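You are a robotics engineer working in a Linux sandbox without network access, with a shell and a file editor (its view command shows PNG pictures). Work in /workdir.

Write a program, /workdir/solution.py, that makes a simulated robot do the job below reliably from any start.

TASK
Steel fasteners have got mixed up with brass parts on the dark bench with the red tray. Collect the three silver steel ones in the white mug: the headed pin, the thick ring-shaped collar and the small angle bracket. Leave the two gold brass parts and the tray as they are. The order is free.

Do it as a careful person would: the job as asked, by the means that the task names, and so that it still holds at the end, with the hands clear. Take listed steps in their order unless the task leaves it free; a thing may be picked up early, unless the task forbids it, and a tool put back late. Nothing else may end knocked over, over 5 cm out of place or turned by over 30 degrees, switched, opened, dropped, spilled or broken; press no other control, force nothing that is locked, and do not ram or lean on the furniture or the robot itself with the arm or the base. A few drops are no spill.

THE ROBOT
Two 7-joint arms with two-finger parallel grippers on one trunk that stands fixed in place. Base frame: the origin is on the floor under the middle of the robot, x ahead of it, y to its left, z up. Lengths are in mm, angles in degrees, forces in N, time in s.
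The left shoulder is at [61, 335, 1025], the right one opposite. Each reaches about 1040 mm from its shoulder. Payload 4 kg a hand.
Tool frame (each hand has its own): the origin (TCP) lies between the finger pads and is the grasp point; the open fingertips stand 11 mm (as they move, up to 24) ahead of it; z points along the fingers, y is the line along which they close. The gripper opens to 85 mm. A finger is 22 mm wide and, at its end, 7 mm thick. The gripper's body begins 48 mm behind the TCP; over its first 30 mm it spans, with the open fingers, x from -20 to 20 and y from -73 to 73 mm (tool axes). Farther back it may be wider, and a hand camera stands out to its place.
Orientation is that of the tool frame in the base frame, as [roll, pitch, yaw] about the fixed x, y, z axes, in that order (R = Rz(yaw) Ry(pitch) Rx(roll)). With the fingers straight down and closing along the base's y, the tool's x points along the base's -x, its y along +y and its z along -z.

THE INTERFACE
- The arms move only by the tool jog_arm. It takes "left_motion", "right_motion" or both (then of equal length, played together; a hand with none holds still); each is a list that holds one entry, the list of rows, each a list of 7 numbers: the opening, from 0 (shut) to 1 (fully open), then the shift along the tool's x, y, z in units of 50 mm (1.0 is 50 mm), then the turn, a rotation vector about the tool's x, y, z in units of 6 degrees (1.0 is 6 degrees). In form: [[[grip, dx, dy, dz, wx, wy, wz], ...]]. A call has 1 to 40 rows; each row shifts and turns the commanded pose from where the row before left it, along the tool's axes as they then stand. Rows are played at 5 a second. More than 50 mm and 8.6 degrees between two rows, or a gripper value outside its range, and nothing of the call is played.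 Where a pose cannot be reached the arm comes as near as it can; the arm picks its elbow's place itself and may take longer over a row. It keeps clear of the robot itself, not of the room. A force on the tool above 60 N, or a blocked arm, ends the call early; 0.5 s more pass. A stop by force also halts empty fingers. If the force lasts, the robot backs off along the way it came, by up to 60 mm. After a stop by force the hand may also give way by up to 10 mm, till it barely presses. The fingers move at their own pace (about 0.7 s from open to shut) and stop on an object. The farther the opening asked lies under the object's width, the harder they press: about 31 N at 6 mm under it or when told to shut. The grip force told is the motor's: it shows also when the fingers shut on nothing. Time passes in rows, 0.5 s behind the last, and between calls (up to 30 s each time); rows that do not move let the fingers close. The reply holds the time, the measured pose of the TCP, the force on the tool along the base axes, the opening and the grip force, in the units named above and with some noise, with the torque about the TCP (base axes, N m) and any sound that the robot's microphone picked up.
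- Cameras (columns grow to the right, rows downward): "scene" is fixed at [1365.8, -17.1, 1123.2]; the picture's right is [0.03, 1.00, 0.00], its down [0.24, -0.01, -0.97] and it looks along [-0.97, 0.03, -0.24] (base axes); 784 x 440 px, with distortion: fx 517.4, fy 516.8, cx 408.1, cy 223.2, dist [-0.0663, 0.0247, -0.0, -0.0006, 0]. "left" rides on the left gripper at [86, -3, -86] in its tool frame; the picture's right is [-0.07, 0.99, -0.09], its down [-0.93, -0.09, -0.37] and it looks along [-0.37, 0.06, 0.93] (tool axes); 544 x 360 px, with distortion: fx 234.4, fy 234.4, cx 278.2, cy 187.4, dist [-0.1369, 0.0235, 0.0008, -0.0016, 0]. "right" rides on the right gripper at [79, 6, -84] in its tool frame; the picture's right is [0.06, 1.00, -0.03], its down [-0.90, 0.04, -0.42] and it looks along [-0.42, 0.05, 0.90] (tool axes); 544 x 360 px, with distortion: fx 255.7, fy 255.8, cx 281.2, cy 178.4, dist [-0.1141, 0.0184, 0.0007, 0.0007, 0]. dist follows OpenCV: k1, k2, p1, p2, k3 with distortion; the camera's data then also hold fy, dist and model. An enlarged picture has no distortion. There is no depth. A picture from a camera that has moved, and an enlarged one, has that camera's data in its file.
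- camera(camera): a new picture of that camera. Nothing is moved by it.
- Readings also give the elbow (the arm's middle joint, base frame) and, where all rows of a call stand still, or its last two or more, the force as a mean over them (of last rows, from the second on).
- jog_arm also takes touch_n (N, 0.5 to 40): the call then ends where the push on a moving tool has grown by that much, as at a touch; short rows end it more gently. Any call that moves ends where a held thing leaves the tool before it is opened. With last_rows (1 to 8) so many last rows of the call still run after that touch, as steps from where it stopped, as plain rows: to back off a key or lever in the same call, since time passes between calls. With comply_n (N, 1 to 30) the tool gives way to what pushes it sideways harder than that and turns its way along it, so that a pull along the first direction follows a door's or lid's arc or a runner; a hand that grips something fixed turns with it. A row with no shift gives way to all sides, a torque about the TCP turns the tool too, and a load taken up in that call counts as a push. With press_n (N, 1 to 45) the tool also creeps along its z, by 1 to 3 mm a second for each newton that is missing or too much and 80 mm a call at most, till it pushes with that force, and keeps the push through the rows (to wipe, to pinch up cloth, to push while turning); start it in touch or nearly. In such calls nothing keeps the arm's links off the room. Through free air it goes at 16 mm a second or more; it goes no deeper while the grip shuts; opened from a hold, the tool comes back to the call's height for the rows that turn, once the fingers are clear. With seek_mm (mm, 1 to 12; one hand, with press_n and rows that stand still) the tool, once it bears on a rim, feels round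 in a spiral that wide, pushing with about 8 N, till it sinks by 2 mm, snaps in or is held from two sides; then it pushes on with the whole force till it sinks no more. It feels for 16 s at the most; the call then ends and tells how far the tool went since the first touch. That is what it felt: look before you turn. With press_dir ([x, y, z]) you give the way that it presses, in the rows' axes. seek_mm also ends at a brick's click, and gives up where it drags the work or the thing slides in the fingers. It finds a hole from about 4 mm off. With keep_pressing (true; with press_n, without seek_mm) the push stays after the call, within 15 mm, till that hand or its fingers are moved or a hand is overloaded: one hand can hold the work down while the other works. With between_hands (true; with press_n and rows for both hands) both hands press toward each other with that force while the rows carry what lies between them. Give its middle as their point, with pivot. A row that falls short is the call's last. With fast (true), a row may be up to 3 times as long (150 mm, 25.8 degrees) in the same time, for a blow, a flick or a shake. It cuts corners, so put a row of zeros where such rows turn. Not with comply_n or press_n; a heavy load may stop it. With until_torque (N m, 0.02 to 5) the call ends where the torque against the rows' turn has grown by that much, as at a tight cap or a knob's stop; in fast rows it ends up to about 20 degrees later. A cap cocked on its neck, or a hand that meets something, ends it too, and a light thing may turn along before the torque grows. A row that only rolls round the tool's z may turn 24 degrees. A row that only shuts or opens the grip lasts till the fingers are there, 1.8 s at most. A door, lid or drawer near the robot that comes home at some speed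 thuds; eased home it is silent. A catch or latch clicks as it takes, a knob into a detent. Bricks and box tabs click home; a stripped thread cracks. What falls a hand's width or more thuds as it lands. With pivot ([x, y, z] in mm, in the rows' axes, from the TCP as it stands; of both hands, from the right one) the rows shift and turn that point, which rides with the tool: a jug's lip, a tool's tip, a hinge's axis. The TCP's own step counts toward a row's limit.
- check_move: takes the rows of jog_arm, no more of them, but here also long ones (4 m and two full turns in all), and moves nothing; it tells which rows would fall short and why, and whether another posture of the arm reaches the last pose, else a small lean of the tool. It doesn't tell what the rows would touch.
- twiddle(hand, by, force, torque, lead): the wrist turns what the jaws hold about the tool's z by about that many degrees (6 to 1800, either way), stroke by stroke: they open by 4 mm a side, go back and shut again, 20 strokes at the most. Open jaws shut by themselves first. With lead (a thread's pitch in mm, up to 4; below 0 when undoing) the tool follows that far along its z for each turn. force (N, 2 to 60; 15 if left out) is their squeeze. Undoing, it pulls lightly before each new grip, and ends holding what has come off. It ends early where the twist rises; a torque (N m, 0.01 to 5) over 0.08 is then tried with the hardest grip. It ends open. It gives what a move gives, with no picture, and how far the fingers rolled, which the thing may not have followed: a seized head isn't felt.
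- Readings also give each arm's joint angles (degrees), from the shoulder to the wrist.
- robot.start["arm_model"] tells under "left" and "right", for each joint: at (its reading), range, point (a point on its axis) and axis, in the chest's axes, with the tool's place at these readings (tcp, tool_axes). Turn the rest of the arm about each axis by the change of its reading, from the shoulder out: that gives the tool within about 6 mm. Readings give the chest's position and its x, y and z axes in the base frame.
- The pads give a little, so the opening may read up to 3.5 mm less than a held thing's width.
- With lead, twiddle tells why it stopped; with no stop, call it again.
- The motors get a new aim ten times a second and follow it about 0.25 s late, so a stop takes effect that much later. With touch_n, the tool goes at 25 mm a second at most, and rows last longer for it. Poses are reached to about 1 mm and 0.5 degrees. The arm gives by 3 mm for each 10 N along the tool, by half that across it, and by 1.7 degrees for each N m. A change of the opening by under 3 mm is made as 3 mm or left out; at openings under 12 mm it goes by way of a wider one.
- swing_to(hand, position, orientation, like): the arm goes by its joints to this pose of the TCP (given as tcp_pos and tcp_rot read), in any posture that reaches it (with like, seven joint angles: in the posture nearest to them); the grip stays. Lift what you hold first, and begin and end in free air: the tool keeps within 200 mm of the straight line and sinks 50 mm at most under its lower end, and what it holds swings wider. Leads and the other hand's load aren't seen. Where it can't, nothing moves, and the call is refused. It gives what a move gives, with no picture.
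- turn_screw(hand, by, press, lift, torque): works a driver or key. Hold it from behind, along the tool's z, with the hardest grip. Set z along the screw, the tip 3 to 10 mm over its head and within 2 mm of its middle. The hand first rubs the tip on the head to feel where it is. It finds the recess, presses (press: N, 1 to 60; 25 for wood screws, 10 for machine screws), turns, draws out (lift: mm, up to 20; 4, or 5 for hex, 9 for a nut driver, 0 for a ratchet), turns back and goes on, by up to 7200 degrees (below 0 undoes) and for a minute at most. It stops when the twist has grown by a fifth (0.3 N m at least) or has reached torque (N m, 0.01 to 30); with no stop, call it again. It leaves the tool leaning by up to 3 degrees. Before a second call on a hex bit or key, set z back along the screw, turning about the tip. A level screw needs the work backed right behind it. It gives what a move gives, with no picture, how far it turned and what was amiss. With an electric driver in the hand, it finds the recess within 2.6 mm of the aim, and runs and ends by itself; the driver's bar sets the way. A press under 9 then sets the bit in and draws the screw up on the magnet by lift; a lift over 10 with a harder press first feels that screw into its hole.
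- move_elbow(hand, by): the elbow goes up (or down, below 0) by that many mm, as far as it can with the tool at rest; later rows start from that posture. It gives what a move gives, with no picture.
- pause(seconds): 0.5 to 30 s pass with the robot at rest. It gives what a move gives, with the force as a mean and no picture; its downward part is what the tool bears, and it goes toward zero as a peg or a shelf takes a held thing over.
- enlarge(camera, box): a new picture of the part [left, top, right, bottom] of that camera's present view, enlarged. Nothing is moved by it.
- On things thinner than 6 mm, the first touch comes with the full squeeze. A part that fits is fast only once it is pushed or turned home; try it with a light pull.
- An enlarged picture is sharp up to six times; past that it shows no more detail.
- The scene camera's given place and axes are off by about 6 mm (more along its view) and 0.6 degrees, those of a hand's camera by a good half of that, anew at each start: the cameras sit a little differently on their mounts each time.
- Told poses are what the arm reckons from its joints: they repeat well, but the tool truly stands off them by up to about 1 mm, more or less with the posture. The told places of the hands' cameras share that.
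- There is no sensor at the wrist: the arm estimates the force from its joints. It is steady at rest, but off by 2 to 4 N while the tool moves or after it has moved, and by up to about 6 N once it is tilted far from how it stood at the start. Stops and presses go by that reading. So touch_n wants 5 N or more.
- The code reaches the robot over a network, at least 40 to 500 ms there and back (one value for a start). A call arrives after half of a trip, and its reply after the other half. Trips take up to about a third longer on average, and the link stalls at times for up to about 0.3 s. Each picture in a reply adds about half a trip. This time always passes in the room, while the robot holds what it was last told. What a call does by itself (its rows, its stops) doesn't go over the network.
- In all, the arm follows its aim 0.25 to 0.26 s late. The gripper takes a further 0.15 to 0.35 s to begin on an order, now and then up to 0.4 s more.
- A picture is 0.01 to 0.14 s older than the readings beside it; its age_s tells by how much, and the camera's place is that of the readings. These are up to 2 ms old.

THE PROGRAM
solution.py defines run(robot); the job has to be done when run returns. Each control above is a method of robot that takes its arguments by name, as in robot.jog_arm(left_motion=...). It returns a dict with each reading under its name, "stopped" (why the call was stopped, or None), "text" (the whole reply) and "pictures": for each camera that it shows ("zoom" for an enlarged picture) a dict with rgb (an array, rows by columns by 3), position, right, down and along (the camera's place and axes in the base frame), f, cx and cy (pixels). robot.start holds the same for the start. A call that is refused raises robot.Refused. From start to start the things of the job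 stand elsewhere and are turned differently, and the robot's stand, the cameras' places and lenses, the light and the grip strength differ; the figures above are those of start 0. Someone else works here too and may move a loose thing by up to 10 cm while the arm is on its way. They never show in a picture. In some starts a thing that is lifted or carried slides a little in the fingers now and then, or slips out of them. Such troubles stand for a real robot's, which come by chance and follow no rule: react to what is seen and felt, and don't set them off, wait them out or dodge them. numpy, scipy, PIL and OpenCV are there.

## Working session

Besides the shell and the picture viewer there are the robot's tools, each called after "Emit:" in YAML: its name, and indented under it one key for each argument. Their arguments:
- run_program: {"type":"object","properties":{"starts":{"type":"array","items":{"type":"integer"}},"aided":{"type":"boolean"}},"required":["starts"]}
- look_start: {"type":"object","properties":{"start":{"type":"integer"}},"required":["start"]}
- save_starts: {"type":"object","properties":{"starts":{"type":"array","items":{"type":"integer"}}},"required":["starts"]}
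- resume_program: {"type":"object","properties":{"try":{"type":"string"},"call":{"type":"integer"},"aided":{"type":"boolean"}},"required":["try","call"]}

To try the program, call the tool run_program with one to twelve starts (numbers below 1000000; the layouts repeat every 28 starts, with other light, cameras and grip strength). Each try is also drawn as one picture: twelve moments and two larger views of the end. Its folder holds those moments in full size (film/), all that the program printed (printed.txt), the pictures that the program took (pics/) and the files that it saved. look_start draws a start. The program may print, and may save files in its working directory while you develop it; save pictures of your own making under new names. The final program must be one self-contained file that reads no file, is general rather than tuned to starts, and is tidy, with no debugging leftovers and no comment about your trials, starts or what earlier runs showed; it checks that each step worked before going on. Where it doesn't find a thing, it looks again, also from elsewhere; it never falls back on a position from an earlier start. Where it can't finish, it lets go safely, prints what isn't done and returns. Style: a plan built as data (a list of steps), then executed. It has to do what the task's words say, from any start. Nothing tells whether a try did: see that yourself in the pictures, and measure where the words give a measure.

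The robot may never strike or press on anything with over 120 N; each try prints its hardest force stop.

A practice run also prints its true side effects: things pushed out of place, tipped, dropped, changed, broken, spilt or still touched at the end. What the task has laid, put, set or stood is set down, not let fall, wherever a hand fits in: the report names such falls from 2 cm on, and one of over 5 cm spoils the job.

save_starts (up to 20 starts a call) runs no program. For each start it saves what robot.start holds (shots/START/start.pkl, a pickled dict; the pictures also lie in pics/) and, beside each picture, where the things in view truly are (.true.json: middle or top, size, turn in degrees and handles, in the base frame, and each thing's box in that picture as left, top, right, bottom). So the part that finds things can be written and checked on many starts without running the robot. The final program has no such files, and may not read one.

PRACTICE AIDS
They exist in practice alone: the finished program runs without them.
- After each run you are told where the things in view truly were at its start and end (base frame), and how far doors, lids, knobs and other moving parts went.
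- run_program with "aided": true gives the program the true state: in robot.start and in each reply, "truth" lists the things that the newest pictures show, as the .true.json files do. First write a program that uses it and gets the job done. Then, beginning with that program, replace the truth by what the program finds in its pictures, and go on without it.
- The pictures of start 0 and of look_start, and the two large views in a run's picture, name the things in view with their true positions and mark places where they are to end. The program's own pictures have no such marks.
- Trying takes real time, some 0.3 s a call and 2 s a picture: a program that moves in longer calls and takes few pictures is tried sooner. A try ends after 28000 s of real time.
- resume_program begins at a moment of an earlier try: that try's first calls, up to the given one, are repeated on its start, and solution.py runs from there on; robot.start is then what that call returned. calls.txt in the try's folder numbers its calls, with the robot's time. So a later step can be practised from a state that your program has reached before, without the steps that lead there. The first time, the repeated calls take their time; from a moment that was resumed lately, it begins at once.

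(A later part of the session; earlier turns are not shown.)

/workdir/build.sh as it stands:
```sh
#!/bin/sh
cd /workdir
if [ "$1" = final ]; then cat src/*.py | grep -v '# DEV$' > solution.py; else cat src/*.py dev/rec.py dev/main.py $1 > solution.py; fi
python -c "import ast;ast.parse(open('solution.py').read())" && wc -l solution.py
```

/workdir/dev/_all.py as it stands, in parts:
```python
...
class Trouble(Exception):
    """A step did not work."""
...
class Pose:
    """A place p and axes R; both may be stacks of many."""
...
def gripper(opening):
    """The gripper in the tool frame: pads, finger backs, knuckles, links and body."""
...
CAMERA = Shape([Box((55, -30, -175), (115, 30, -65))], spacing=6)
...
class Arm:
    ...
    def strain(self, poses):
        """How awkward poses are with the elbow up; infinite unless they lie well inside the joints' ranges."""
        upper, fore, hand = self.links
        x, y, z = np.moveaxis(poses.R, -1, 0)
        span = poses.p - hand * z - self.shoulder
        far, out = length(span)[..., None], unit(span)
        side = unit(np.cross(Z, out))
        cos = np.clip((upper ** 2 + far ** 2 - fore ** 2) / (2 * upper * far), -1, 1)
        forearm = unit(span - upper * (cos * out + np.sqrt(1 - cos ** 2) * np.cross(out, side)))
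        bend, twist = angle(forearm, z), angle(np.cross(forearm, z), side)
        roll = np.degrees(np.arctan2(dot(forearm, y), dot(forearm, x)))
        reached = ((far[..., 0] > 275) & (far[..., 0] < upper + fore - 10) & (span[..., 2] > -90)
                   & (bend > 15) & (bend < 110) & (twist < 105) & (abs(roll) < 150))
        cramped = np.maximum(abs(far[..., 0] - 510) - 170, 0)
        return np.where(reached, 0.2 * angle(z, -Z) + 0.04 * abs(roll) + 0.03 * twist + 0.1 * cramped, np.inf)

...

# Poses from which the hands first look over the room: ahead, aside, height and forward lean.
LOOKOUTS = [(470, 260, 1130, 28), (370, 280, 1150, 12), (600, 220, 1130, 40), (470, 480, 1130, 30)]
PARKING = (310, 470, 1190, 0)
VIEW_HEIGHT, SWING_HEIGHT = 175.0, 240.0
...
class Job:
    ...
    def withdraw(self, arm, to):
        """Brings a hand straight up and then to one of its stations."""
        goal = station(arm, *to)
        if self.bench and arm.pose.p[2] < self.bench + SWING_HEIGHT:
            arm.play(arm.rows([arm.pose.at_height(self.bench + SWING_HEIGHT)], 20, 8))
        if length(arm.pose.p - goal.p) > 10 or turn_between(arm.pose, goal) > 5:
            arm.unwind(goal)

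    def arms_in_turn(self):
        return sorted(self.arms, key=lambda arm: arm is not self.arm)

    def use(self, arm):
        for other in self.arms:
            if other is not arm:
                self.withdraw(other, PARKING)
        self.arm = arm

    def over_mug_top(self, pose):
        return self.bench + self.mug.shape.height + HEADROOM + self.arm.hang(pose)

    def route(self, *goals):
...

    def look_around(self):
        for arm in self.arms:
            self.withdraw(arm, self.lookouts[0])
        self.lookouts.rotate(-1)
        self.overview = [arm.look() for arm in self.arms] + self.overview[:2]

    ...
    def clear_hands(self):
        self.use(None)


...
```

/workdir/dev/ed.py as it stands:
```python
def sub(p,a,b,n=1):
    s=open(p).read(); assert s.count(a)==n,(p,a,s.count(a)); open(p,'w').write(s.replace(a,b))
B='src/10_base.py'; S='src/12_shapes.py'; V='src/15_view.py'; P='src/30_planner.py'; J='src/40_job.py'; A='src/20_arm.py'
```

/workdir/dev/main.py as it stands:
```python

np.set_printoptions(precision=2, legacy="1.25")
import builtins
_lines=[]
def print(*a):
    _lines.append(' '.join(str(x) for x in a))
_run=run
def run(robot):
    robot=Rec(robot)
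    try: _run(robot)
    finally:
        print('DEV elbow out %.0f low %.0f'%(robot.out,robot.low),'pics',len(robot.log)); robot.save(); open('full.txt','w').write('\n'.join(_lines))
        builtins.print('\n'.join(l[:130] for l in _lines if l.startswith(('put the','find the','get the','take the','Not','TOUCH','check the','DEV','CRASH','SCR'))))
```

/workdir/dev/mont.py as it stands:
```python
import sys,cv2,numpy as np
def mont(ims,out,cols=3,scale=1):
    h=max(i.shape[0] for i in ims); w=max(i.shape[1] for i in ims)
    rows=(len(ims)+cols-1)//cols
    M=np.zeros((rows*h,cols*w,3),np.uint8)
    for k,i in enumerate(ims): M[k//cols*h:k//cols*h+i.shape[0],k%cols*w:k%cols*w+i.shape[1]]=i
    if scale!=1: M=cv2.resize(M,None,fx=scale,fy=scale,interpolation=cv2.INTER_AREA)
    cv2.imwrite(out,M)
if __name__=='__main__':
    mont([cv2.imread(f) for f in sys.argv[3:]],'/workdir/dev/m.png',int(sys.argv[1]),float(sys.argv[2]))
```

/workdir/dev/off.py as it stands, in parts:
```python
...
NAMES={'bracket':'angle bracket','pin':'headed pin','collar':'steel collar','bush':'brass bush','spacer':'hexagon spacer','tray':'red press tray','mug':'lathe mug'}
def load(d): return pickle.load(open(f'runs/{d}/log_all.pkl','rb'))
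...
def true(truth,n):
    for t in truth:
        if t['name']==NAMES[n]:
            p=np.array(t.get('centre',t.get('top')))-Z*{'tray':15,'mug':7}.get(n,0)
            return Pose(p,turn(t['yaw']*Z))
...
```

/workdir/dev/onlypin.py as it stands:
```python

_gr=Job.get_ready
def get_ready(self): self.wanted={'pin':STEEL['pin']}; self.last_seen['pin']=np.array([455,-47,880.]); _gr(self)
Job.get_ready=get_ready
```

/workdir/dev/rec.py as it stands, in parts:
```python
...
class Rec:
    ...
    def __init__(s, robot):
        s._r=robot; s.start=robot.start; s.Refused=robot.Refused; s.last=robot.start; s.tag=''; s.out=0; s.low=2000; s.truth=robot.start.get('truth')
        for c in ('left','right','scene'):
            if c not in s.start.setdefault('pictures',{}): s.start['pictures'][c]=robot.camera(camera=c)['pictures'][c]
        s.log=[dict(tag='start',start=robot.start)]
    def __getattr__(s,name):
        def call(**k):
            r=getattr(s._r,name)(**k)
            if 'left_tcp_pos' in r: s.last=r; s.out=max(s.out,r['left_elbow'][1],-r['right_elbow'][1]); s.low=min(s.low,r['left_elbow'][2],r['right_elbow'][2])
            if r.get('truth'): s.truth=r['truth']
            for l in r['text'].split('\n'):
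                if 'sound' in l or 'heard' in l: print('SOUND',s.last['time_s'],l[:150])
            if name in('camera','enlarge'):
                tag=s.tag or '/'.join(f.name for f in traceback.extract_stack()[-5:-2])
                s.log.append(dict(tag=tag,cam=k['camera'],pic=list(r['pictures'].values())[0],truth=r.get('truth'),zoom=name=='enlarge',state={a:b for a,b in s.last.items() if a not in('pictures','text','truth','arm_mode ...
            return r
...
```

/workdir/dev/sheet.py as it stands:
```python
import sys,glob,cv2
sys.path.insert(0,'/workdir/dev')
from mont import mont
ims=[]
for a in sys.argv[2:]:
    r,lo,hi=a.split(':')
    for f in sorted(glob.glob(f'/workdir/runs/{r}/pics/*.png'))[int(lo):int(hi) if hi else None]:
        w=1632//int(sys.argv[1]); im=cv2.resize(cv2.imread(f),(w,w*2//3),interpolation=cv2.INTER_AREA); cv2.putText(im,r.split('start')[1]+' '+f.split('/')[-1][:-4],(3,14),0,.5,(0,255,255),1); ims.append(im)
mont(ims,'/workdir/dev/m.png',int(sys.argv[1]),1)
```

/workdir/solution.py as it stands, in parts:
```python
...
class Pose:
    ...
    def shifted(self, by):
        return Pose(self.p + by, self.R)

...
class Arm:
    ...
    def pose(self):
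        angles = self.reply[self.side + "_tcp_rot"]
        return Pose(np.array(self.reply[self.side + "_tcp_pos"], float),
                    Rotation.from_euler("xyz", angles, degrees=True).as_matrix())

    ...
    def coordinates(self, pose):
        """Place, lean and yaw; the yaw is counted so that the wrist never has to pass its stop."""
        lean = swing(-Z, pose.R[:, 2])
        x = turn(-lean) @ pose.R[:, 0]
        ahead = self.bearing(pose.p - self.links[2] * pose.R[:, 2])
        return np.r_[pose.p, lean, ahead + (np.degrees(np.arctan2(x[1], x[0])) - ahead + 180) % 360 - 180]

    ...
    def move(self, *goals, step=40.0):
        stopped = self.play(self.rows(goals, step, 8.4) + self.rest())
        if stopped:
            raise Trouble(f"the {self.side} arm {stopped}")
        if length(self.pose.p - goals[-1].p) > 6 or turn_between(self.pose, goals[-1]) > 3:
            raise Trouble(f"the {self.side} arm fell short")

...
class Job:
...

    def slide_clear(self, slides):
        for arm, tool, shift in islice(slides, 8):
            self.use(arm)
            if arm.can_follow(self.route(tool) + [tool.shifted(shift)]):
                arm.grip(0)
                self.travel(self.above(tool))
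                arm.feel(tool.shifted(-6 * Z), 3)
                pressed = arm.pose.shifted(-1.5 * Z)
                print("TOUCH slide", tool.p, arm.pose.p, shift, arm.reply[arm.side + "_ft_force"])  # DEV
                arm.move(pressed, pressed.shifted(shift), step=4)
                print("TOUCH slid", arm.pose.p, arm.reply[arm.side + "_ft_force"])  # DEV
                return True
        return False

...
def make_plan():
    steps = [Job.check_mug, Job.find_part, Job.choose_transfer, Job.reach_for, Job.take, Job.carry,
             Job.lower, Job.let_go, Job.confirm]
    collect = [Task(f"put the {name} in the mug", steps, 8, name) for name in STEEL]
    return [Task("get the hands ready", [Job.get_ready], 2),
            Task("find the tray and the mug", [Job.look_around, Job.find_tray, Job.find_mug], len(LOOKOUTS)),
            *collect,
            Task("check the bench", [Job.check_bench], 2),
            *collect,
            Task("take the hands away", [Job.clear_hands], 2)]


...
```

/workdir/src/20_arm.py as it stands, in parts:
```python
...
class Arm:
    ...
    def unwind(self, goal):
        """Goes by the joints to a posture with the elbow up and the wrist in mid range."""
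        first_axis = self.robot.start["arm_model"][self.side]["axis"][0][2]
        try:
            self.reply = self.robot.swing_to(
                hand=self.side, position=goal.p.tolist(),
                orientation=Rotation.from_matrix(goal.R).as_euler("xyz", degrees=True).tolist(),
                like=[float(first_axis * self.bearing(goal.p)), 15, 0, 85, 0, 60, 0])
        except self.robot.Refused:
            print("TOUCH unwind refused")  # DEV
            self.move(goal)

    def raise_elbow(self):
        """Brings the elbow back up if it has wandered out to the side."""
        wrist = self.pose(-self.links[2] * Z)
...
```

Emit:
resume_program:
  try: "026_start71"
  call: 254
  aided: true

```text
start 71: the program ran to its end; ended at 1540 s after 471 calls; force stops 0; side effects: none; picture: runs/027_start71/film.png
truly, at the start (base frame, mm): steel collar middle [533.0, 167.0, 758.0], turned -94.0 degrees; lathe mug top [453.0, -170.0, 752.0], turned 116.0 degrees; headed pin middle [467.0, 91.0, 769.0], turned -94.0 degrees; angle bracket middle [521.0, 7.0, 761.0], turned -94.0 degrees; mug middle [445.0, -154.0, 792.0], turned 116.0 degrees; brass bush middle [458.0, 172.0, 761.0], turned -94.0 degrees; red press tray middle [497.0, 89.0, 760.0], turned -94.0 degrees; hexagon spacer middle [446.0, 8.0, 764.0], turned -94.0 degrees
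truly, at the end (base frame, mm): steel collar middle [468.0, -168.0, 774.0], turned -93.0 degrees; lathe mug top [452.0, -171.0, 752.0], turned 114.0 degrees; headed pin middle [459.0, -181.0, 789.0], turned -108.0 degrees; angle bracket middle [452.0, -172.0, 777.0], turned -180.0 degrees
TOUCH [ 466.2 -111.3  791.6] [  0.41   0.04 -10.55] [0.7, -0.9, 0.4]
TOUCH [ 466.2 -110.8  791.5] [  0.41  -0.46 -10.45] [0.9, 0.8, 1.1]
TOUCH slide [ 466.61 -111.26  787.05] [ 466.2 -110.8  791.5] [10.94 30.07  0.  ] [0.9, 0.8, 1.1]
TOUCH slid [476.4 -81.2 790.5] [-0.9, 0.5, -1.3]
put the pin in the mug: the pin was slid clear to be taken anew
TOUCH [ 465.2 -110.2  792.1] [  0.83  -0.42 -11.97] [-1.3, 0.5, 1.5]
TOUCH [ 466.  -110.4  791.8] [  0.03  -0.22 -11.67] [1.3, 0.3, 0.0]
TOUCH slide [ 466.03 -110.62  786.13] [ 466.  -110.4  791.8] [10.94 30.07  0.  ] [1.3, 0.3, 0.0]
TOUCH slid [475.5 -80.4 790.6] [0.2, -1.5, -0.5]
put the pin in the mug: the pin was slid clear to be taken anew
TOUCH [ 465.5 -111.1  791.8] [ 0.57  0.19 -9.96] [-0.9, -0.1, -0.6]
TOUCH [ 465.5 -111.   791.7] [ 0.57  0.09 -9.86] [-0.2, 0.7, 0.0]
TOUCH slide [ 466.07 -110.91  787.84] [ 465.5 -111.   791.7] [10.94 30.07  0.  ] [-0.2, 0.7, 0.0]
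TOUCH slid [475.9 -81.3 789.9] [0.3, 0.7, -0.7]
put the pin in the mug: the pin was slid clear to be taken anew
TOUCH [ 456.5 -101.3  795.5] [  2.03   0.79 -15.64] [1.5, -0.4, 3.1]
TOUCH [ 457.6 -101.   795.4] [  0.93   0.49 -15.54] [0.7, 0.0, 0.9]
TOUCH slide [ 458.53 -100.51  785.86] [ 457.6 -101.   795.4] [10.94 30.07  0.  ] [0.7, 0.0, 0.9]
TOUCH slid [467.5 -71.1 794. ] [1.4, -1.0, 0.3]
put the pin in the mug: the pin was slid clear to be taken anew
TOUCH [ 464.4 -110.6  791.1] [ 0.25 -0.4  -9.82] [1.0, -1.0, 0.5]
TOUCH [ 463.9 -110.3  791.2] [ 0.75 -0.7  -9.92] [0.8, -1.6, 1.5]
TOUCH slide [ 464.65 -111.    787.28] [ 463.9 -110.3  791.2] [10.94 30.07  0.  ] [0.8, -1.6, 1.5]
TOUCH slid [474.3 -80.  789.6] [-0.5, -0.5, 1.3]
put the pin in the mug: the pin was slid clear to be taken anew
TOUCH [462.9 -99.7 792.7] [ -0.09  -1.12 -10.6 ] [-1.1, 0.3, -0.1]
TOUCH [463.2 -99.7 792.5] [ -0.39  -1.12 -10.4 ] [-0.5, 0.1, 1.9]
TOUCH slide [ 462.81 -100.82  788.1 ] [463.2 -99.7 792.5] [24.51 20.57  0.  ] [-0.5, 0.1, 1.9]
TOUCH slid [486.9 -79.7 791.1] [-0.6, -0.2, 0.7]
put the pin in the mug: the pin was slid clear to be taken anew
TOUCH [463.4 -99.4 792.8] [ 0.35  0.87 -9.95] [-0.1, 0.8, 0.5]
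TOUCH [464.2 -98.2 787.7] [-0.45 -0.33 -4.85] [0.3, 0.7, 0.9]
TOUCH [465.2 -97.5 787.6] [-1.45 -1.03 -4.75] [-1.2, -0.6, 0.3]
TOUCH slide [463.75 -98.53 788.85] [465.2 -97.5 787.6] [27.71 16.    0.  ] [-1.2, -0.6, 0.3]
TOUCH slid [492.6 -81.6 786.3] [-0.2, -1.6, -1.8]
put the pin in the mug: the pin was slid clear to be taken anew
DEV elbow out 371 low 1150 pics 106
```

```bash
cd /workdir && cat > dev/t29.py <<'E'
from off import *
L=load(sys.argv[1]); ims=[]; last=-99
for i,e in enumerate(L[1:],1):
    t=[t for t in e['truth'] if t['name']==NAMES['pin']]
    if t and 'inspect' in e['tag'] and e['state']['time_s']>last+30:
        last=e['state']['time_s']; print(last,t[0]['centre'],t[0]['yaw'],t[0]['tilt']); ims.append(e['pic']['rgb'][...,::-1])
mont(ims[:8],'dev/m.png',4,.6)
E
Q=1 python dev/t29.py 027_start71; grep "^--" runs/027_start71/full.txt | head -12
```

```text
498.3 [449.0, -112.0, 755.0] 69.0 101
574.5 [455.0, -111.0, 755.0] 161.0 101
642.5 [457.0, -112.0, 755.0] 169.0 100
706.4 [457.0, -112.0, 755.0] 170.0 100
769.0 [457.0, -112.0, 755.0] 170.0 100
833.2 [456.0, -112.0, 755.0] 171.0 100
901.2 [456.0, -111.0, 755.0] 172.0 100
965.2 [456.0, -111.0, 755.0] 172.0 100
1024.9 [456.0, -111.0, 755.0] 172.0 100
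1056.3 [456.0, -111.0, 755.0] 172.0 100
1126.5 [456.0, -111.0, 755.0] 173.0 100
1191.2 [454.0, -111.0, 755.0] 176.0 100
1258.0 [455.0, -111.0, 755.0] -180.0 101
1325.9 [458.0, -106.0, 755.0] -162.0 100
1392.5 [459.0, -103.0, 755.0] -159.0 100
1458.9 [461.0, -100.0, 755.0] -154.0 101
-- 456 get_ready 
-- 467 look_around 
-- 467 find_tray 
-- 467 find_mug 
-- 484 check_mug pin
-- 487 find_part pin
-- 506 choose_transfer pin
-- 560 check_mug pin
-- 564 find_part pin
-- 582 choose_transfer pin
-- 628 check_mug pin
-- 632 find_part pin
```

View /workdir/dev/m.png

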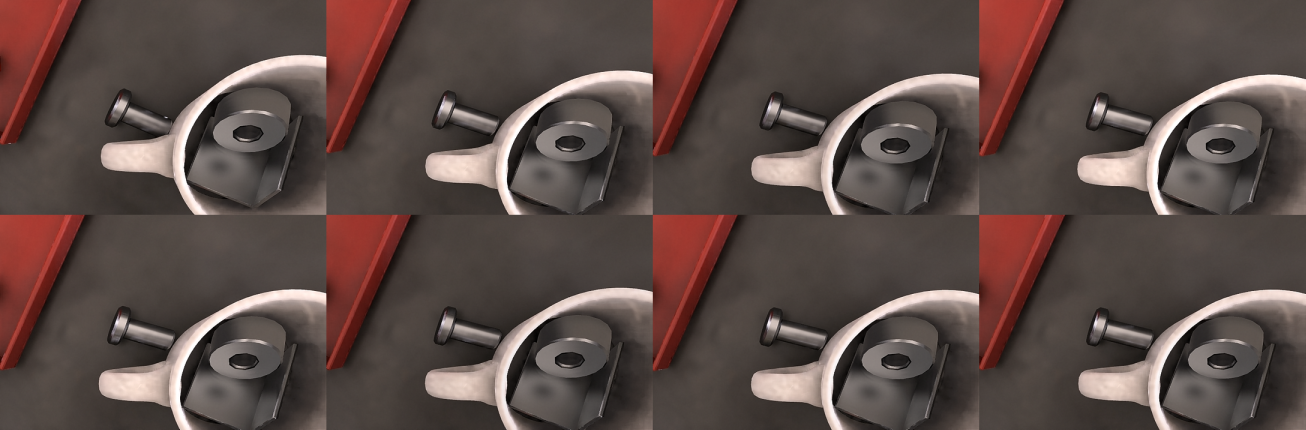

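```bash
cd /workdir && PYTHONPATH=dev python - <<'E'
from ed import *
sub(J,"arm.pose.shifted(-1.5 * Z)","arm.pose.shifted(-3.5 * Z)")
sub(J,'''                arm.move(pressed, pressed.shifted(shift), step=4)
''','''                arm.move(pressed, step=4); print("TOUCH pressed", arm.pose.p, arm.reply[arm.side + "_ft_force"], arm.coordinates(tool))  # DEV
                arm.move(pressed, pressed.shifted(shift), step=4)
''')
E
./build.sh dev/onlypin.py; sed -i 's/steps, 8, name/steps, 2, name/' solution.py
```

```text
1631 solution.py
```

Emit:
resume_program:
  try: "026_start71"
  call: 254
  aided: true

```text
start 71: the program ran to its end; ended at 837 s after 165 calls; force stops 0; side effects: none; picture: runs/028_start71/film.png
truly, at the start (base frame, mm): steel collar middle [533.0, 167.0, 758.0], turned -94.0 degrees; lathe mug top [453.0, -170.0, 752.0], turned 116.0 degrees; headed pin middle [467.0, 91.0, 769.0], turned -94.0 degrees; angle bracket middle [521.0, 7.0, 761.0], turned -94.0 degrees; mug middle [445.0, -154.0, 792.0], turned 116.0 degrees; brass bush middle [458.0, 172.0, 761.0], turned -94.0 degrees; red press tray middle [497.0, 89.0, 760.0], turned -94.0 degrees; hexagon spacer middle [446.0, 8.0, 764.0], turned -94.0 degrees
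truly, at the end (base frame, mm): steel collar middle [468.0, -168.0, 774.0], turned -94.0 degrees; lathe mug top [452.0, -171.0, 752.0], turned 115.0 degrees; headed pin middle [438.0, -106.0, 755.0], turned -150.0 degrees; angle bracket middle [452.0, -172.0, 777.0], turned -180.0 degrees
TOUCH [ 463.8 -105.7  793.1] [ -0.48  -0.89 -15.23] [0.9, 0.1, 2.0]
TOUCH [ 463.6 -105.5  792.7] [ -0.28  -1.09 -14.83] [-0.6, 0.6, -0.6]
TOUCH slide [ 463.32 -106.59  783.87] [ 463.6 -105.5  792.7] [20.57 24.51  0.  ] [-0.6, 0.6, -0.6]
TOUCH pressed [ 463.8 -105.6  792. ] [0.6, 0.6, 4.6] [ 463.32 -106.59  783.87  -12.     36.      0.     90.  ]
TOUCH slid [483.4 -82.1 785.8] [-0.7, -0.7, 0.2]
put the pin in the mug: the pin was slid clear to be taken anew
TOUCH slide [ 461.33 -103.47  784.17] [ 462.9 -103.6  777.6] [20.57 24.51  0.  ] [-0.2, 4.0, 0.2]
TOUCH pressed [ 464.3 -103.7  776.3] [1.3, 3.5, 4.1] [ 461.33 -103.47  784.17  -12.     36.      0.   -150.  ]
TOUCH slid [482.3 -78.8 771.9] [-0.7, 0.0, 0.0]
put the pin in the mug: the pin was slid clear to be taken anew
TOUCH [458.7 -93.7 789.8] [-2.19 -0.07 -4.61] [-1.8, 0.7, -0.7]
TOUCH [458.5 -94.  789.9] [-1.99  0.23 -4.71] [-1.4, 0.7, -0.6]
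TOUCH slide [456.51 -93.77 791.19] [458.5 -94.  789.9] [27.71 16.    0.  ] [-1.4, 0.7, -0.6]
TOUCH pressed [459.6 -93.9 789.3] [-1.4, 1.2, 3.5] [456.51 -93.77 791.19 -12.    36.     0.   -60.  ]
TOUCH slid [484.5 -78.4 783.2] [0.1, 1.9, -0.3]
put the pin in the mug: the pin was slid clear to be taken anew
TOUCH [457.4 -95.1 780.2] [-1.13 -0.42 -2.04] [0.7, -0.4, 0.4]
TOUCH slide [456.27 -95.52 784.16] [457.4 -95.1 780.2] [27.71 16.    0.  ] [0.7, -0.4, 0.4]
TOUCH pressed [458.3 -95.3 779.6] [0.9, 0.2, 3.6] [456.27 -95.52 784.16 -24.    24.     0.     0.  ]
TOUCH slid [483.5 -79.3 772.8] [-0.7, 1.5, -2.2]
put the pin in the mug: the pin was slid clear to be taken anew
Not done: the pin is not in the mug
DEV elbow out 367 low 1109 pics 44
```

```bash
cd /workdir && PYTHONPATH=dev python - <<'E'
from ed import *
sub(J,"arm.pose.shifted(-3.5 * Z)","arm.pose.shifted(-1.5 * Z)")
s=open(J).read(); open(J,'w').write(''.join(l for l in s.splitlines(True) if 'TOUCH pressed' not in l))
sub(J,'''    def slide_clear(self, slides):
''','''    def slide_clear(self, slides):
        """Makes the first of the slides that an arm can follow; False if there is none."""
''')
sub(J,"was slid clear to be taken anew","is hemmed in and has to be found anew after a push")
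E
./build.sh final; awk 'length>120{print FNR": "$0}' solution.py; grep -n "DEV\|truth\|open(\|pickle\|SCR" solution.py; grep -n "steps, 8" solution.py; md5sum solution.py; cp solution.py dev/final_v2.py
```

```text
1555 solution.py
1518:    collect = [Task(f"put the {name} in the mug", steps, 8, name) for name in STEEL]
c91bb6a4433716cf392fad228ca191cf  solution.py
```

Emit:
run_program:
  starts: [16,17,18,19]
  aided: false

```text
start 16: the program ran to its end; ended at 330 s after 193 calls; force stops 0; side effects: none; picture: runs/029_start16/film.png
truly, at the start (base frame, mm): steel collar middle [609.0, 93.0, 766.0], turned -96.0 degrees; lathe mug top [336.0, -168.0, 760.0], turned -68.0 degrees; headed pin middle [541.0, 20.0, 777.0], turned -96.0 degrees; angle bracket middle [592.0, -66.0, 769.0], turned -96.0 degrees; mug middle [342.0, -185.0, 800.0], turned -68.0 degrees; hexagon spacer middle [517.0, -63.0, 772.0], turned -96.0 degrees; piercing punch middle [785.0, -325.0, 872.0], turned -76.0 degrees; piercing punch middle [824.0, -198.0, 872.0], turned 118.0 degrees; piercing punch middle [761.0, -489.0, 872.0], turned -141.0 degrees; brass bush middle [535.0, 101.0, 769.0], turned -96.0 degrees; red press tray middle [571.0, 16.0, 768.0], turned -96.0 degrees; piercing punch middle [858.0, -334.0, 872.0], turned -57.0 degrees
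truly, at the end (base frame, mm): steel collar middle [330.0, -161.0, 771.0], turned -79.0 degrees; lathe mug top [336.0, -168.0, 760.0], turned -68.0 degrees; headed pin middle [320.0, -184.0, 799.0], turned -97.0 degrees; angle bracket middle [336.0, -168.0, 772.0], turned -153.0 degrees
put the pin in the mug: the pin is no longer where it was
The pin, the collar and the bracket are in the mug.

start 17: the program ran to its end; ended at 349 s after 192 calls; force stops 0; side effects: none; picture: runs/029_start17/film.png
truly, at the start (base frame, mm): steel collar middle [507.0, 152.0, 766.0], turned -92.0 degrees; lathe mug top [283.0, -217.0, 760.0], turned 99.0 degrees; headed pin middle [444.0, 74.0, 777.0], turned -92.0 degrees; angle bracket middle [501.0, -8.0, 769.0], turned -92.0 degrees; brass bush middle [433.0, 155.0, 769.0], turned -92.0 degrees; red press tray middle [474.0, 73.0, 768.0], turned -92.0 degrees; mug middle [280.0, -199.0, 801.0], turned 99.0 degrees; hexagon spacer middle [425.0, -10.0, 772.0], turned -92.0 degrees; piercing punch middle [795.0, 255.0, 873.0], turned 5.0 degrees
truly, at the end (base frame, mm): steel collar middle [284.0, -212.0, 771.0], turned -119.0 degrees; lathe mug top [282.0, -216.0, 760.0], turned 100.0 degrees; headed pin middle [263.0, -226.0, 799.0], turned -114.0 degrees; angle bracket middle [283.0, -215.0, 772.0], turned -169.0 degrees
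put the bracket in the mug: it slipped out of the fingers
The pin, the collar and the bracket are in the mug.

start 18: the program ran to its end; ended at 420 s after 220 calls; force stops 0; side effects: none; picture: runs/029_start18/film.png
truly, at the start (base frame, mm): steel collar middle [588.0, 145.0, 773.0], turned -85.0 degrees; lathe mug top [382.0, -203.0, 767.0], turned -25.0 degrees; headed pin middle [536.0, 59.0, 784.0], turned -85.0 degrees; angle bracket middle [603.0, -15.0, 776.0], turned -85.0 degrees; brass bush middle [514.0, 137.0, 776.0], turned -85.0 degrees; mug middle [398.0, -210.0, 807.0], turned -25.0 degrees; red press tray middle [566.0, 62.0, 775.0], turned -85.0 degrees; hexagon spacer middle [529.0, -27.0, 779.0], turned -85.0 degrees; piercing punch middle [797.0, 162.0, 879.0], turned -73.0 degrees; piercing punch middle [814.0, 296.0, 879.0], turned 36.0 degrees
truly, at the end (base frame, mm): steel collar middle [379.0, -204.0, 778.0], turned -132.0 degrees; lathe mug top [382.0, -203.0, 767.0], turned -24.0 degrees; headed pin middle [373.0, -204.0, 797.0], turned 93.0 degrees; angle bracket middle [382.0, -203.0, 779.0], turned -163.0 degrees
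put the bracket in the mug: it slipped out of the fingers
put the pin in the mug: it slipped out of the fingers
The pin, the collar and the bracket are in the mug.

start 19: the program ran to its end; ended at 411 s after 203 calls; force stops 0; side effects: chip screen is still touched; picture: runs/029_start19/film.png
truly, at the start (base frame, mm): steel collar middle [373.0, 223.0, 764.0], turned -86.0 degrees; lathe mug top [455.0, -115.0, 758.0], turned 160.0 degrees; headed pin middle [320.0, 138.0, 775.0], turned -86.0 degrees; angle bracket middle [385.0, 63.0, 767.0], turned -86.0 degrees; mug middle [438.0, -109.0, 799.0], turned 160.0 degrees; brass bush middle [299.0, 217.0, 767.0], turned -86.0 degrees; hexagon spacer middle [311.0, 53.0, 770.0], turned -86.0 degrees; red press tray middle [349.0, 141.0, 766.0], turned -86.0 degrees; piercing punch middle [829.0, 473.0, 871.0], turned -41.0 degrees
truly, at the end (base frame, mm): steel collar middle [451.0, -97.0, 778.0], turned -165.0 degrees; lathe mug top [455.0, -115.0, 758.0], turned 160.0 degrees; headed pin middle [443.0, -127.0, 801.0], turned -91.0 degrees; angle bracket middle [456.0, -116.0, 770.0], turned -137.0 degrees; centre lathe two spindle lever middle [127.0, -812.0, 1098.0], turned to -0.0 degrees (shut 0.0, open 50.0)
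truly, parts that move: centre lathe two spindle lever turns from 0 (shut) to 50 (open) degrees: -0 at the start, -0 to -0 on the way, -0 at the end
put the collar in the mug: it slipped out of the fingers
put the pin in the mug: it slipped out of the fingers
The pin, the collar and the bracket are in the mug.
```

View /workdir/runs/029_start19/film.png

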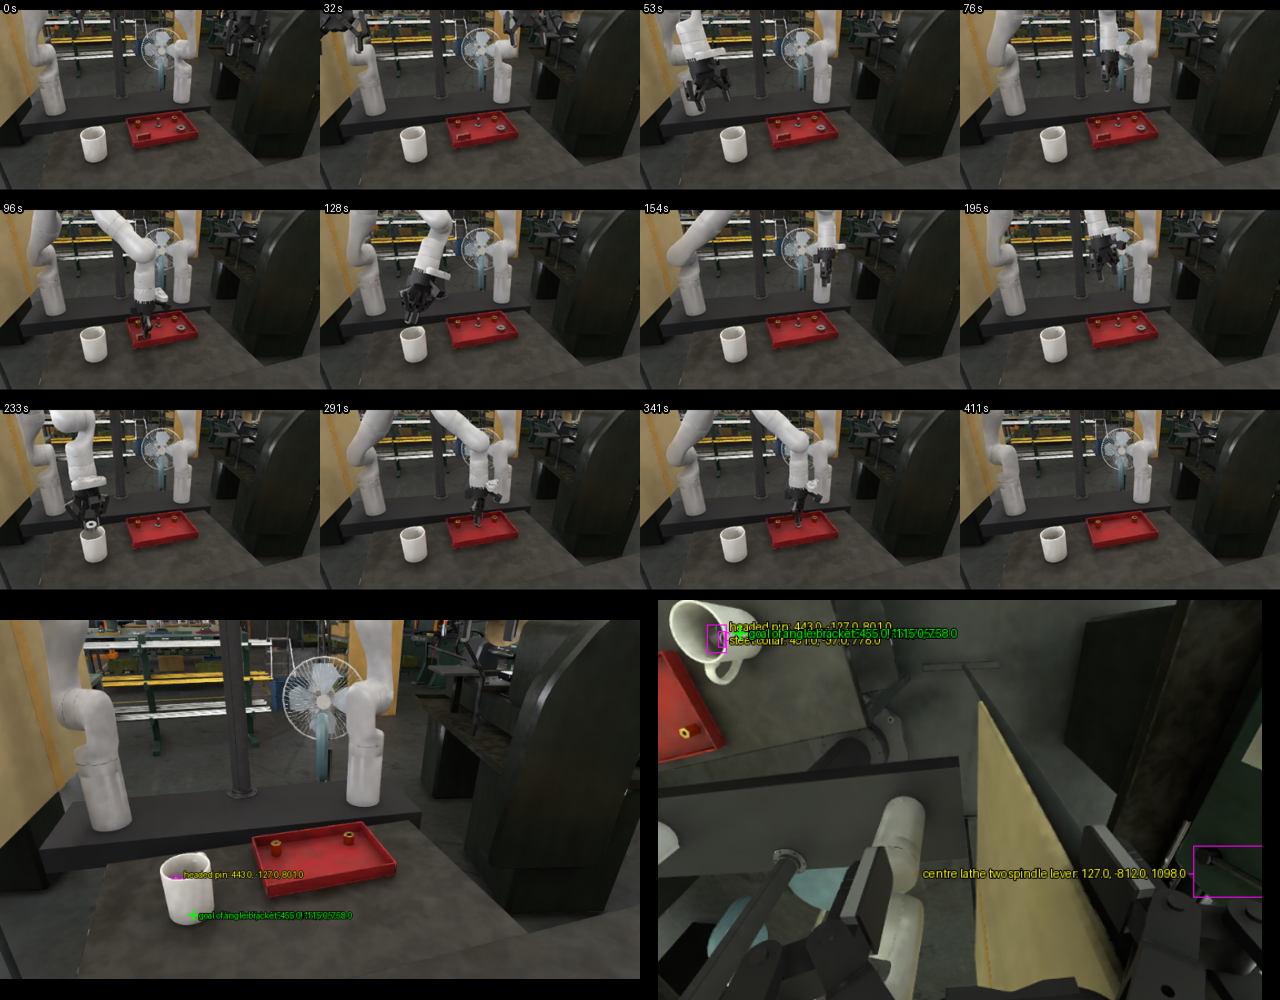

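```bash
cd /workdir && python - <<'E'
import glob,json,pickle
seen={}
for f in glob.glob('shots/*/pics/*.true.json'):
    for t in json.load(open(f))['things']:
        if 'screen' in t['name']: seen[f.split('/')[1]]=t
for k,t in seen.items(): print(k,t)
names={}
for f in glob.glob('runs/*/log_all.pkl'):
    try: L=pickle.load(open(f,'rb'))
    except Exception as e: continue
    for e in L[1:]:
        for t in (e.get('truth') or []) if isinstance(e,dict) else []:
            names.setdefault(t['name'],{})[int(f.split('/')[1].split('start')[1])%28]=t
print({k:len(v) for k,v in names.items()})
for k,t in sorted(names.get('chip screen',{}).items()): print(k,t)
E
tail -12 runs/029_start19/calls.txt
```

```text
{'steel collar': 16, 'lathe mug': 16, 'headed pin': 16, 'angle bracket': 16, 'mug': 16, 'brass bush': 16, 'hexagon spacer': 16, 'red press tray': 16, 'piercing punch': 16, 'chip screen': 3, 'centre lathe two spindle lever': 1}
5 {'name': 'chip screen', 'centre': [-129.0, -513.0, 691.0], 'size': [800.0, 320.0, 1400.0], 'yaw': 176.0, 'tilt': 0, 'foot_top_z': [-9.0, 1391.0]}
7 {'name': 'chip screen', 'centre': [-157.0, -496.0, 701.0], 'size': [800.0, 320.0, 1400.0], 'yaw': 168.0, 'tilt': 0, 'foot_top_z': [1.0, 1401.0]}
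11 {'name': 'chip screen', 'centre': [-151.0, -471.0, 696.0], 'size': [800.0, 320.0, 1400.0], 'yaw': 174.0, 'tilt': 0, 'foot_top_z': [-5.0, 1396.0]}
192 386.1 s enlarge
193 387.5 s check_move
194 391.3 s jog_arm
195 391.8 s enlarge
196 393.7 s check_move
197 396.7 s jog_arm
198 397.1 s enlarge
199 400.0 s check_move
200 403.0 s jog_arm
201 403.4 s enlarge
202 407.2 s jog_arm
203 410.8 s swing_to
```

```bash
cd /workdir && PYTHONPATH=dev python - <<'E'
from ed import *
sub(J,'''# Poses from which the hands first look over the room: ahead, aside, height and forward lean.
''','''# Stations of the hands, for looking over the room and for waiting: ahead, aside, height and forward lean.
''')
sub(J,"(470, 480, 1130, 30)]","(450, 330, 1230, 30)]")
sub(J,"PARKING = (310, 470, 1190, 0)","PARKING = (520, 330, 1500, 65)")
sub(J,'''    def use(self, arm):
        for other in self.arms:
            if other is not arm:
                self.withdraw(other, PARKING)
        self.arm = arm
''','''    def use(self, arm):
        """Makes this the working arm; the other one waits high up."""
        for other in self.arms:
            if other is not arm:
                self.withdraw(other, PARKING)
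        if arm is not self.arm:
            self.withdraw(arm, LOOKOUTS[0])
        self.arm = arm
''')
sub(J,'''    def look_around(self):
        for arm in self.arms:
''','''    def look_around(self):
        for arm in self.arms_in_turn():
''')
sub(J,'''        self.use(None)
''','''        for arm in self.arms_in_turn():
            self.withdraw(arm, LOOKOUTS[0])
''')
sub(A,'''        """How awkward poses are with the elbow up; infinite unless they lie well inside the joints' ranges."""
''','''        """How awkward poses are with the elbow up; infinite unless they lie well inside the joints' ranges and
        keep the hand and the wrist within the robot's own width, clear of whatever stands beside it."""
''')
sub(A,'''        cramped = np.maximum(abs(far[..., 0] - 510) - 170, 0)
''','''        for back, spare in ((120, 20), (hand, 60)):
            reached &= abs(poses.p - back * z)[..., 1] < abs(self.shoulder[1]) + spare
        cramped = np.maximum(abs(far[..., 0] - 510) - 170, 0)
''')
sub(A,'''            print("TOUCH unwind refused")  # DEV
            self.move(goal)
''','''            print("TOUCH unwind refused")  # DEV
            self.move(goal)
        if self.reply["stopped"]:
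            raise Trouble(f"the {self.side} arm {self.reply['stopped']}")
''')
sub('dev/rec.py',"            if r.get('truth')","""            if 'left_tcp_pos' in r:
                for c in('left','right'):
                    T=Pose(np.array(r[c+'_tcp_pos']),Rotation.from_euler('xyz',r[c+'_tcp_rot'],degrees=True).as_matrix())
                    s.wide=max(s.wide,abs(T(np.r_[CAMERA.corners,gripper(85).corners])[:,1]).max(),abs(T(-310*Z)[1])+50)
                if name=='swing_to': print('SWING',k['hand'],r[k['hand']+'_joint angles'],r[k['hand']+'_elbow'],r[k['hand']+'_ft_force'],r['stopped'])
            if r.get('truth')""")
sub('dev/rec.py',"s.out=0;","s.out=0; s.wide=0;")
sub('dev/main.py',"'pics',len","'wide %.0f'%robot.wide,'pics',len")
E
./build.sh; python - <<'E'
import glob,pickle,numpy as np
a=np.array([[*s['left_tcp_pos'],*s['right_tcp_pos'],s['left_elbow'][1],s['right_elbow'][1]] for s in (pickle.load(open(f,'rb')) for f in glob.glob('shots/*/start.pkl'))])
print(a.min(0),a.max(0))
E
```

```text
1641 solution.py
[ 350.3   95.5 1051.2  300.5 -582.3 1055.3  217.9 -446.1] [ 490.3  411.2 1166.2  452.9  -44.2 1166.2  543.  -259. ]
```

Emit:
run_program:
  starts: [47,45,98,62]
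  aided: true

```text
start 47: the program ran to its end; ended at 308 s after 176 calls; force stops 0; side effects: none; picture: runs/030_start47/film.png
truly, at the start (base frame, mm): steel collar middle [373.0, 223.0, 764.0], turned -86.0 degrees; lathe mug top [455.0, -115.0, 758.0], turned 160.0 degrees; headed pin middle [320.0, 138.0, 775.0], turned -86.0 degrees; angle bracket middle [385.0, 63.0, 767.0], turned -86.0 degrees; mug middle [438.0, -109.0, 799.0], turned 160.0 degrees; brass bush middle [299.0, 217.0, 767.0], turned -86.0 degrees; hexagon spacer middle [311.0, 53.0, 770.0], turned -86.0 degrees; red press tray middle [349.0, 141.0, 766.0], turned -86.0 degrees; piercing punch middle [834.0, -111.0, 871.0], turned -103.0 degrees
truly, at the end (base frame, mm): steel collar middle [452.0, -116.0, 769.0], turned -115.0 degrees; lathe mug top [455.0, -115.0, 758.0], turned 160.0 degrees; headed pin middle [442.0, -119.0, 798.0], turned -121.0 degrees; angle bracket middle [454.0, -114.0, 770.0], turned -134.0 degrees; mug middle [438.0, -108.0, 799.0], turned 160.0 degrees; brass bush middle [299.0, 217.0, 767.0], turned -86.0 degrees; red press tray middle [349.0, 141.0, 766.0], turned -86.0 degrees; hexagon spacer middle [311.0, 53.0, 770.0], turned -86.0 degrees
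put the bracket in the mug: the bracket is no longer where it was
DEV elbow out 357 low 1269 wide 405 pics 46

start 45: the program ran to its end; ended at 356 s after 190 calls; force stops 0; side effects: none; picture: runs/030_start45/film.png
truly, at the start (base frame, mm): steel collar middle [507.0, 152.0, 766.0], turned -92.0 degrees; lathe mug top [283.0, -217.0, 760.0], turned 99.0 degrees; headed pin middle [444.0, 74.0, 777.0], turned -92.0 degrees; angle bracket middle [501.0, -8.0, 769.0], turned -92.0 degrees; brass bush middle [433.0, 155.0, 769.0], turned -92.0 degrees; mug middle [280.0, -199.0, 801.0], turned 99.0 degrees; red press tray middle [474.0, 73.0, 768.0], turned -92.0 degrees; hexagon spacer middle [425.0, -10.0, 772.0], turned -92.0 degrees; piercing punch middle [783.0, -109.0, 873.0], turned 59.0 degrees; piercing punch middle [790.0, -418.0, 873.0], turned -79.0 degrees; piercing punch middle [778.0, -27.0, 873.0], turned -141.0 degrees; piercing punch middle [855.0, -187.0, 873.0], turned -124.0 degrees; piercing punch middle [795.0, 255.0, 873.0], turned 5.0 degrees; piercing punch middle [862.0, -309.0, 873.0], turned -93.0 degrees
truly, at the end (base frame, mm): steel collar middle [287.0, -205.0, 771.0], turned -54.0 degrees; lathe mug top [283.0, -217.0, 760.0], turned 99.0 degrees; headed pin middle [262.0, -225.0, 797.0], turned -126.0 degrees; angle bracket middle [283.0, -216.0, 772.0], turned -171.0 degrees; brass bush middle [433.0, 155.0, 769.0], turned -92.0 degrees; mug middle [280.0, -199.0, 801.0], turned 99.0 degrees; piercing punch middle [795.0, 255.0, 873.0], turned 5.0 degrees; red press tray middle [474.0, 73.0, 768.0], turned -92.0 degrees; piercing punch middle [783.0, -109.0, 873.0], turned 59.0 degrees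; hexagon spacer middle [425.0, -10.0, 772.0], turned -92.0 degrees; piercing punch middle [790.0, -418.0, 873.0], turned -79.0 degrees
put the bracket in the mug: the bracket is no longer where it was
DEV elbow out 409 low 1239 wide 406 pics 50

start 98: the program ran to its end; ended at 692 s after 342 calls; force stops 0; side effects: none; picture: runs/030_start98/film.png
truly, at the start (base frame, mm): steel collar middle [742.0, -200.0, 772.0], turned 92.0 degrees; lathe mug top [793.0, 233.0, 766.0], turned -179.0 degrees; headed pin middle [799.0, -118.0, 783.0], turned 92.0 degrees; angle bracket middle [737.0, -40.0, 775.0], turned 92.0 degrees; piercing punch middle [388.0, -170.0, 878.0], turned -116.0 degrees; piercing punch middle [387.0, 65.0, 878.0], turned 73.0 degrees; piercing punch middle [412.0, 169.0, 878.0], turned -71.0 degrees; piercing punch middle [305.0, 37.0, 878.0], turned 15.0 degrees; piercing punch middle [326.0, -265.0, 878.0], turned 134.0 degrees; piercing punch middle [336.0, -53.0, 878.0], turned 79.0 degrees; piercing punch middle [406.0, 286.0, 878.0], turned 38.0 degrees; piercing punch middle [295.0, 392.0, 878.0], turned 113.0 degrees
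truly, at the end (base frame, mm): steel collar middle [781.0, 240.0, 785.0], turned 139.0 degrees; lathe mug top [793.0, 233.0, 766.0], turned -179.0 degrees; headed pin middle [809.0, 231.0, 812.0], turned 116.0 degrees; angle bracket middle [793.0, 233.0, 792.0], turned -34.0 degrees; piercing punch middle [406.0, 286.0, 878.0], turned 38.0 degrees; piercing punch middle [412.0, 169.0, 878.0], turned -71.0 degrees; piercing punch middle [388.0, -170.0, 878.0], turned -116.0 degrees; piercing punch middle [326.0, -265.0, 878.0], turned 134.0 degrees; piercing punch middle [387.0, 65.0, 878.0], turned 73.0 degrees; piercing punch middle [336.0, -53.0, 878.0], turned 79.0 degrees; piercing punch middle [305.0, 37.0, 878.0], turned 15.0 degrees
find the tray and the mug: the white mug is not in sight
find the tray and the mug: the white mug is not in sight
put the bracket in the mug: it slipped out of the fingers
put the bracket in the mug: the bracket is no longer where it was
put the bracket in the mug: it slipped out of the fingers
put the bracket in the mug: the bracket was set down to be taken anew
put the collar in the mug: it slipped out of the fingers
put the collar in the mug: it slipped out of the fingers
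DEV elbow out 398 low 1154 wide 426 pics 90

start 62: the program ran to its end; ended at 376 s after 208 calls; force stops 0; side effects: none; picture: runs/030_start62/film.png
truly, at the start (base frame, mm): steel collar middle [459.0, 206.0, 756.0], turned -88.0 degrees; lathe mug top [411.0, -247.0, 750.0], turned -47.0 degrees; headed pin middle [402.0, 124.0, 767.0], turned -88.0 degrees; angle bracket middle [465.0, 46.0, 759.0], turned -88.0 degrees; mug middle [423.0, -260.0, 790.0], turned -47.0 degrees; hexagon spacer middle [390.0, 38.0, 762.0], turned -88.0 degrees; brass bush middle [384.0, 203.0, 759.0], turned -88.0 degrees; red press tray middle [432.0, 125.0, 758.0], turned -88.0 degrees; piercing punch middle [823.0, -99.0, 862.0], turned 98.0 degrees
truly, at the end (base frame, mm): steel collar middle [405.0, -244.0, 761.0], turned -83.0 degrees; lathe mug top [411.0, -247.0, 750.0], turned -47.0 degrees; headed pin middle [392.0, -250.0, 790.0], turned -113.0 degrees; angle bracket middle [411.0, -248.0, 762.0], turned 175.0 degrees; mug middle [423.0, -260.0, 790.0], turned -47.0 degrees; brass bush middle [384.0, 203.0, 759.0], turned -88.0 degrees; red press tray middle [432.0, 125.0, 758.0], turned -88.0 degrees; piercing punch middle [786.0, 302.0, 862.0], turned -63.0 degrees; hexagon spacer middle [390.0, 38.0, 762.0], turned -88.0 degrees; piercing punch middle [809.0, -287.0, 862.0], turned -98.0 degrees
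put the bracket in the mug: the bracket is no longer where it was
TOUCH [489.6 127.7 774.9] [-0.91 -0.87 -0.44] [0.7, 0.6, 1.0]
put the bracket in the mug: the bracket was set down to be taken anew
DEV elbow out 373 low 1229 wide 445 pics 51
```

```bash
cd /workdir && grep -v "^MUG?" runs/030_start98/full.txt | head -42 | cut -c1-170; grep "^MUG?" runs/030_start98/full.txt | head -5; grep SWING runs/030_start47/full.txt; python - <<'E'
import glob,pickle,numpy as np
for f in sorted(glob.glob('shots/*/start.pkl'),key=lambda f:(int(f.split('/')[1])%28,f)):
    s=pickle.load(open(f,'rb'))
    if s['right_tcp_pos'][1]<-330 or s['left_tcp_pos'][1]>380: print(f,s['left_tcp_pos'],s['right_tcp_pos'],s['right_joint angles'],s['right_elbow'])
E
python dev/sheet.py 4 030_start98:5:9
```

```text
-- 0 get_ready 
SWING left [3.6, -4.9, -9.6, 102.1, 6.3, 55.7, -15.4] [23.9, 338.0, 1444.0] [0.8, -0.2, 0.2] None
PADS left [0.97] [ 2.12  0.66 -1.31]
SWING right [-6.6, -5.1, -18.8, 102.2, 5.2, 55.1, -14.3] [19.9, -331.0, 1444.0] [-0.4, -0.1, 2.4] None
PADS right [0.96] [ 1.59 -3.61 -1.91]
-- 26 look_around 
-- 26 find_tray 
TRAYFIT (array([ 769.83, -118.82,  756.96]), array([0.92, 0.93]), 1.0073894118352062)
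-- 26 find_mug 
MUGLIKE [array([0.1]), array([0.12])]
MUGLIKE [array([0.17]), array([0.19])]
MUGLIKE [array([0.09]), array([0.])]
MUGLIKE [array([0.09]), array([0.06])]
find the tray and the mug: the white mug is not in sight
-- 26 look_around 
SWING left [2.8, -8.8, -6.9, 96.5, 1.2, 80.2, -9.9] [-4.0, 339.0, 1441.1] [-0.2, 0.6, -0.7] None
SWING right [3.2, -8.7, -6.4, 96.4, 1.1, 80.4, -9.9] [-4.1, -339.0, 1440.9] [-0.8, 0.7, 0.8] None
-- 39 find_tray 
TRAYFIT (array([ 769.83, -118.82,  756.96]), array([0.  , 0.  , 0.92, 0.93]), 1.007389435040514)
-- 39 find_mug 
MUGLIKE [array([0.]), array([0.])]
MUGLIKE [array([0.06]), array([0.1])]
MUGLIKE [array([0.]), array([0.])]
MUGLIKE [array([0.06]), array([0.])]
find the tray and the mug: the white mug is not in sight
-- 39 look_around 
SWING left [23.8, 7.2, 7.2, 96.6, 15.9, 38.9, -26.1] [111.0, 313.1, 1442.0] [-0.1, -0.7, 0.4] None
SWING right [23.6, 7.2, 6.8, 96.6, 16.3, 38.9, -26.3] [111.0, -313.1, 1441.8] [-1.8, -1.6, 1.1] None
-- 56 find_tray 
TRAYFIT (array([ 770.06, -121.28,  755.91]), array([0.94, 0.93, 0.  , 0.  ]), 1.0034862292167699)
-- 56 find_mug 
MUGLIKE [array([0.99]), array([0.98])]
MUGLIKE [array([0.1]), array([0.99])]
MUGLIKE [array([0.24]), array([0.17])]
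MUGLIKE [array([0.1]), array([0.12])]
SWING right [-9.3, -9.6, -5.6, 62.2, -4.4, 62.4, 2.9] [-11.1, -324.0, 1440.2] [-1.1, -1.7, -0.2] None
SWING left [-1.5, -5.1, -14.4, 102.3, 6.1, 55.4, -15.4] [21.1, 335.2, 1443.9] [0.5, 0.0, -1.7] None
MUGFIT [792.64 233.72 759.77] [0.99 0.99] 0.9994279133020806
-- 79 check_mug bracket
MUGSEEN [0.14 0.69 0.29] [0.99] [238.]
-- 83 find_part bracket
GUESS bracket 115 [737.16 -40.71 775.77] False
MUG? [ 694.83 -100.82  852.96] 0.44493088
MUG? [694.83 -19.82 852.96] 0.434045
MUG? [ 784.83 -175.82  852.96] 0.43687215
MUG? [694.83 -19.82 852.96] 0.434045
MUG? [ 784.83 -175.82  852.96] 0.43687215
SWING left [3.7, -4.9, -9.8, 102.2, 6.8, 55.6, -16.3] [23.0, 338.0, 1444.0] [-0.5, -0.2, -0.7] None
SWING right [0.1, -4.9, -13.2, 102.2, 6.6, 55.5, -15.9] [22.2, -335.9, 1444.1] [-1.1, -0.5, 0.8] None
SWING left [-9.0, -9.6, -5.7, 62.2, -3.9, 62.4, 2.3] [-11.0, 324.0, 1440.1] [-0.6, -1.0, -1.6] None
SWING right [1.5, -5.1, -11.7, 102.4, 6.5, 55.3, -16.0] [22.1, -336.0, 1443.8] [1.3, -1.5, 1.1] None
SWING right [-3.0, -5.1, -15.3, 102.2, 5.2, 55.3, -14.4] [21.1, -334.1, 1444.2] [-0.5, 0.6, 0.6] None
SWING left [-4.8, -5.0, -17.5, 102.4, 5.8, 55.1, -15.3] [21.2, 332.1, 1444.0] [-0.2, -0.3, 0.3] None
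shots/59/start.pkl [429.2, 165.1, 1093.1] [300.5, -582.3, 1088.9] [-51.4, 5.3, -5.3, 93.0, 0.5, 81.8, -134.0] [79.9, -362.7, 1444.0]
shots/67/start.pkl [474.1, 411.2, 1067.0] [447.5, -106.5, 1113.2] [13.3, 20.4, -25.5, 71.1, 8.6, 90.3, 142.7] [202.0, -303.0, 1420.0]
```

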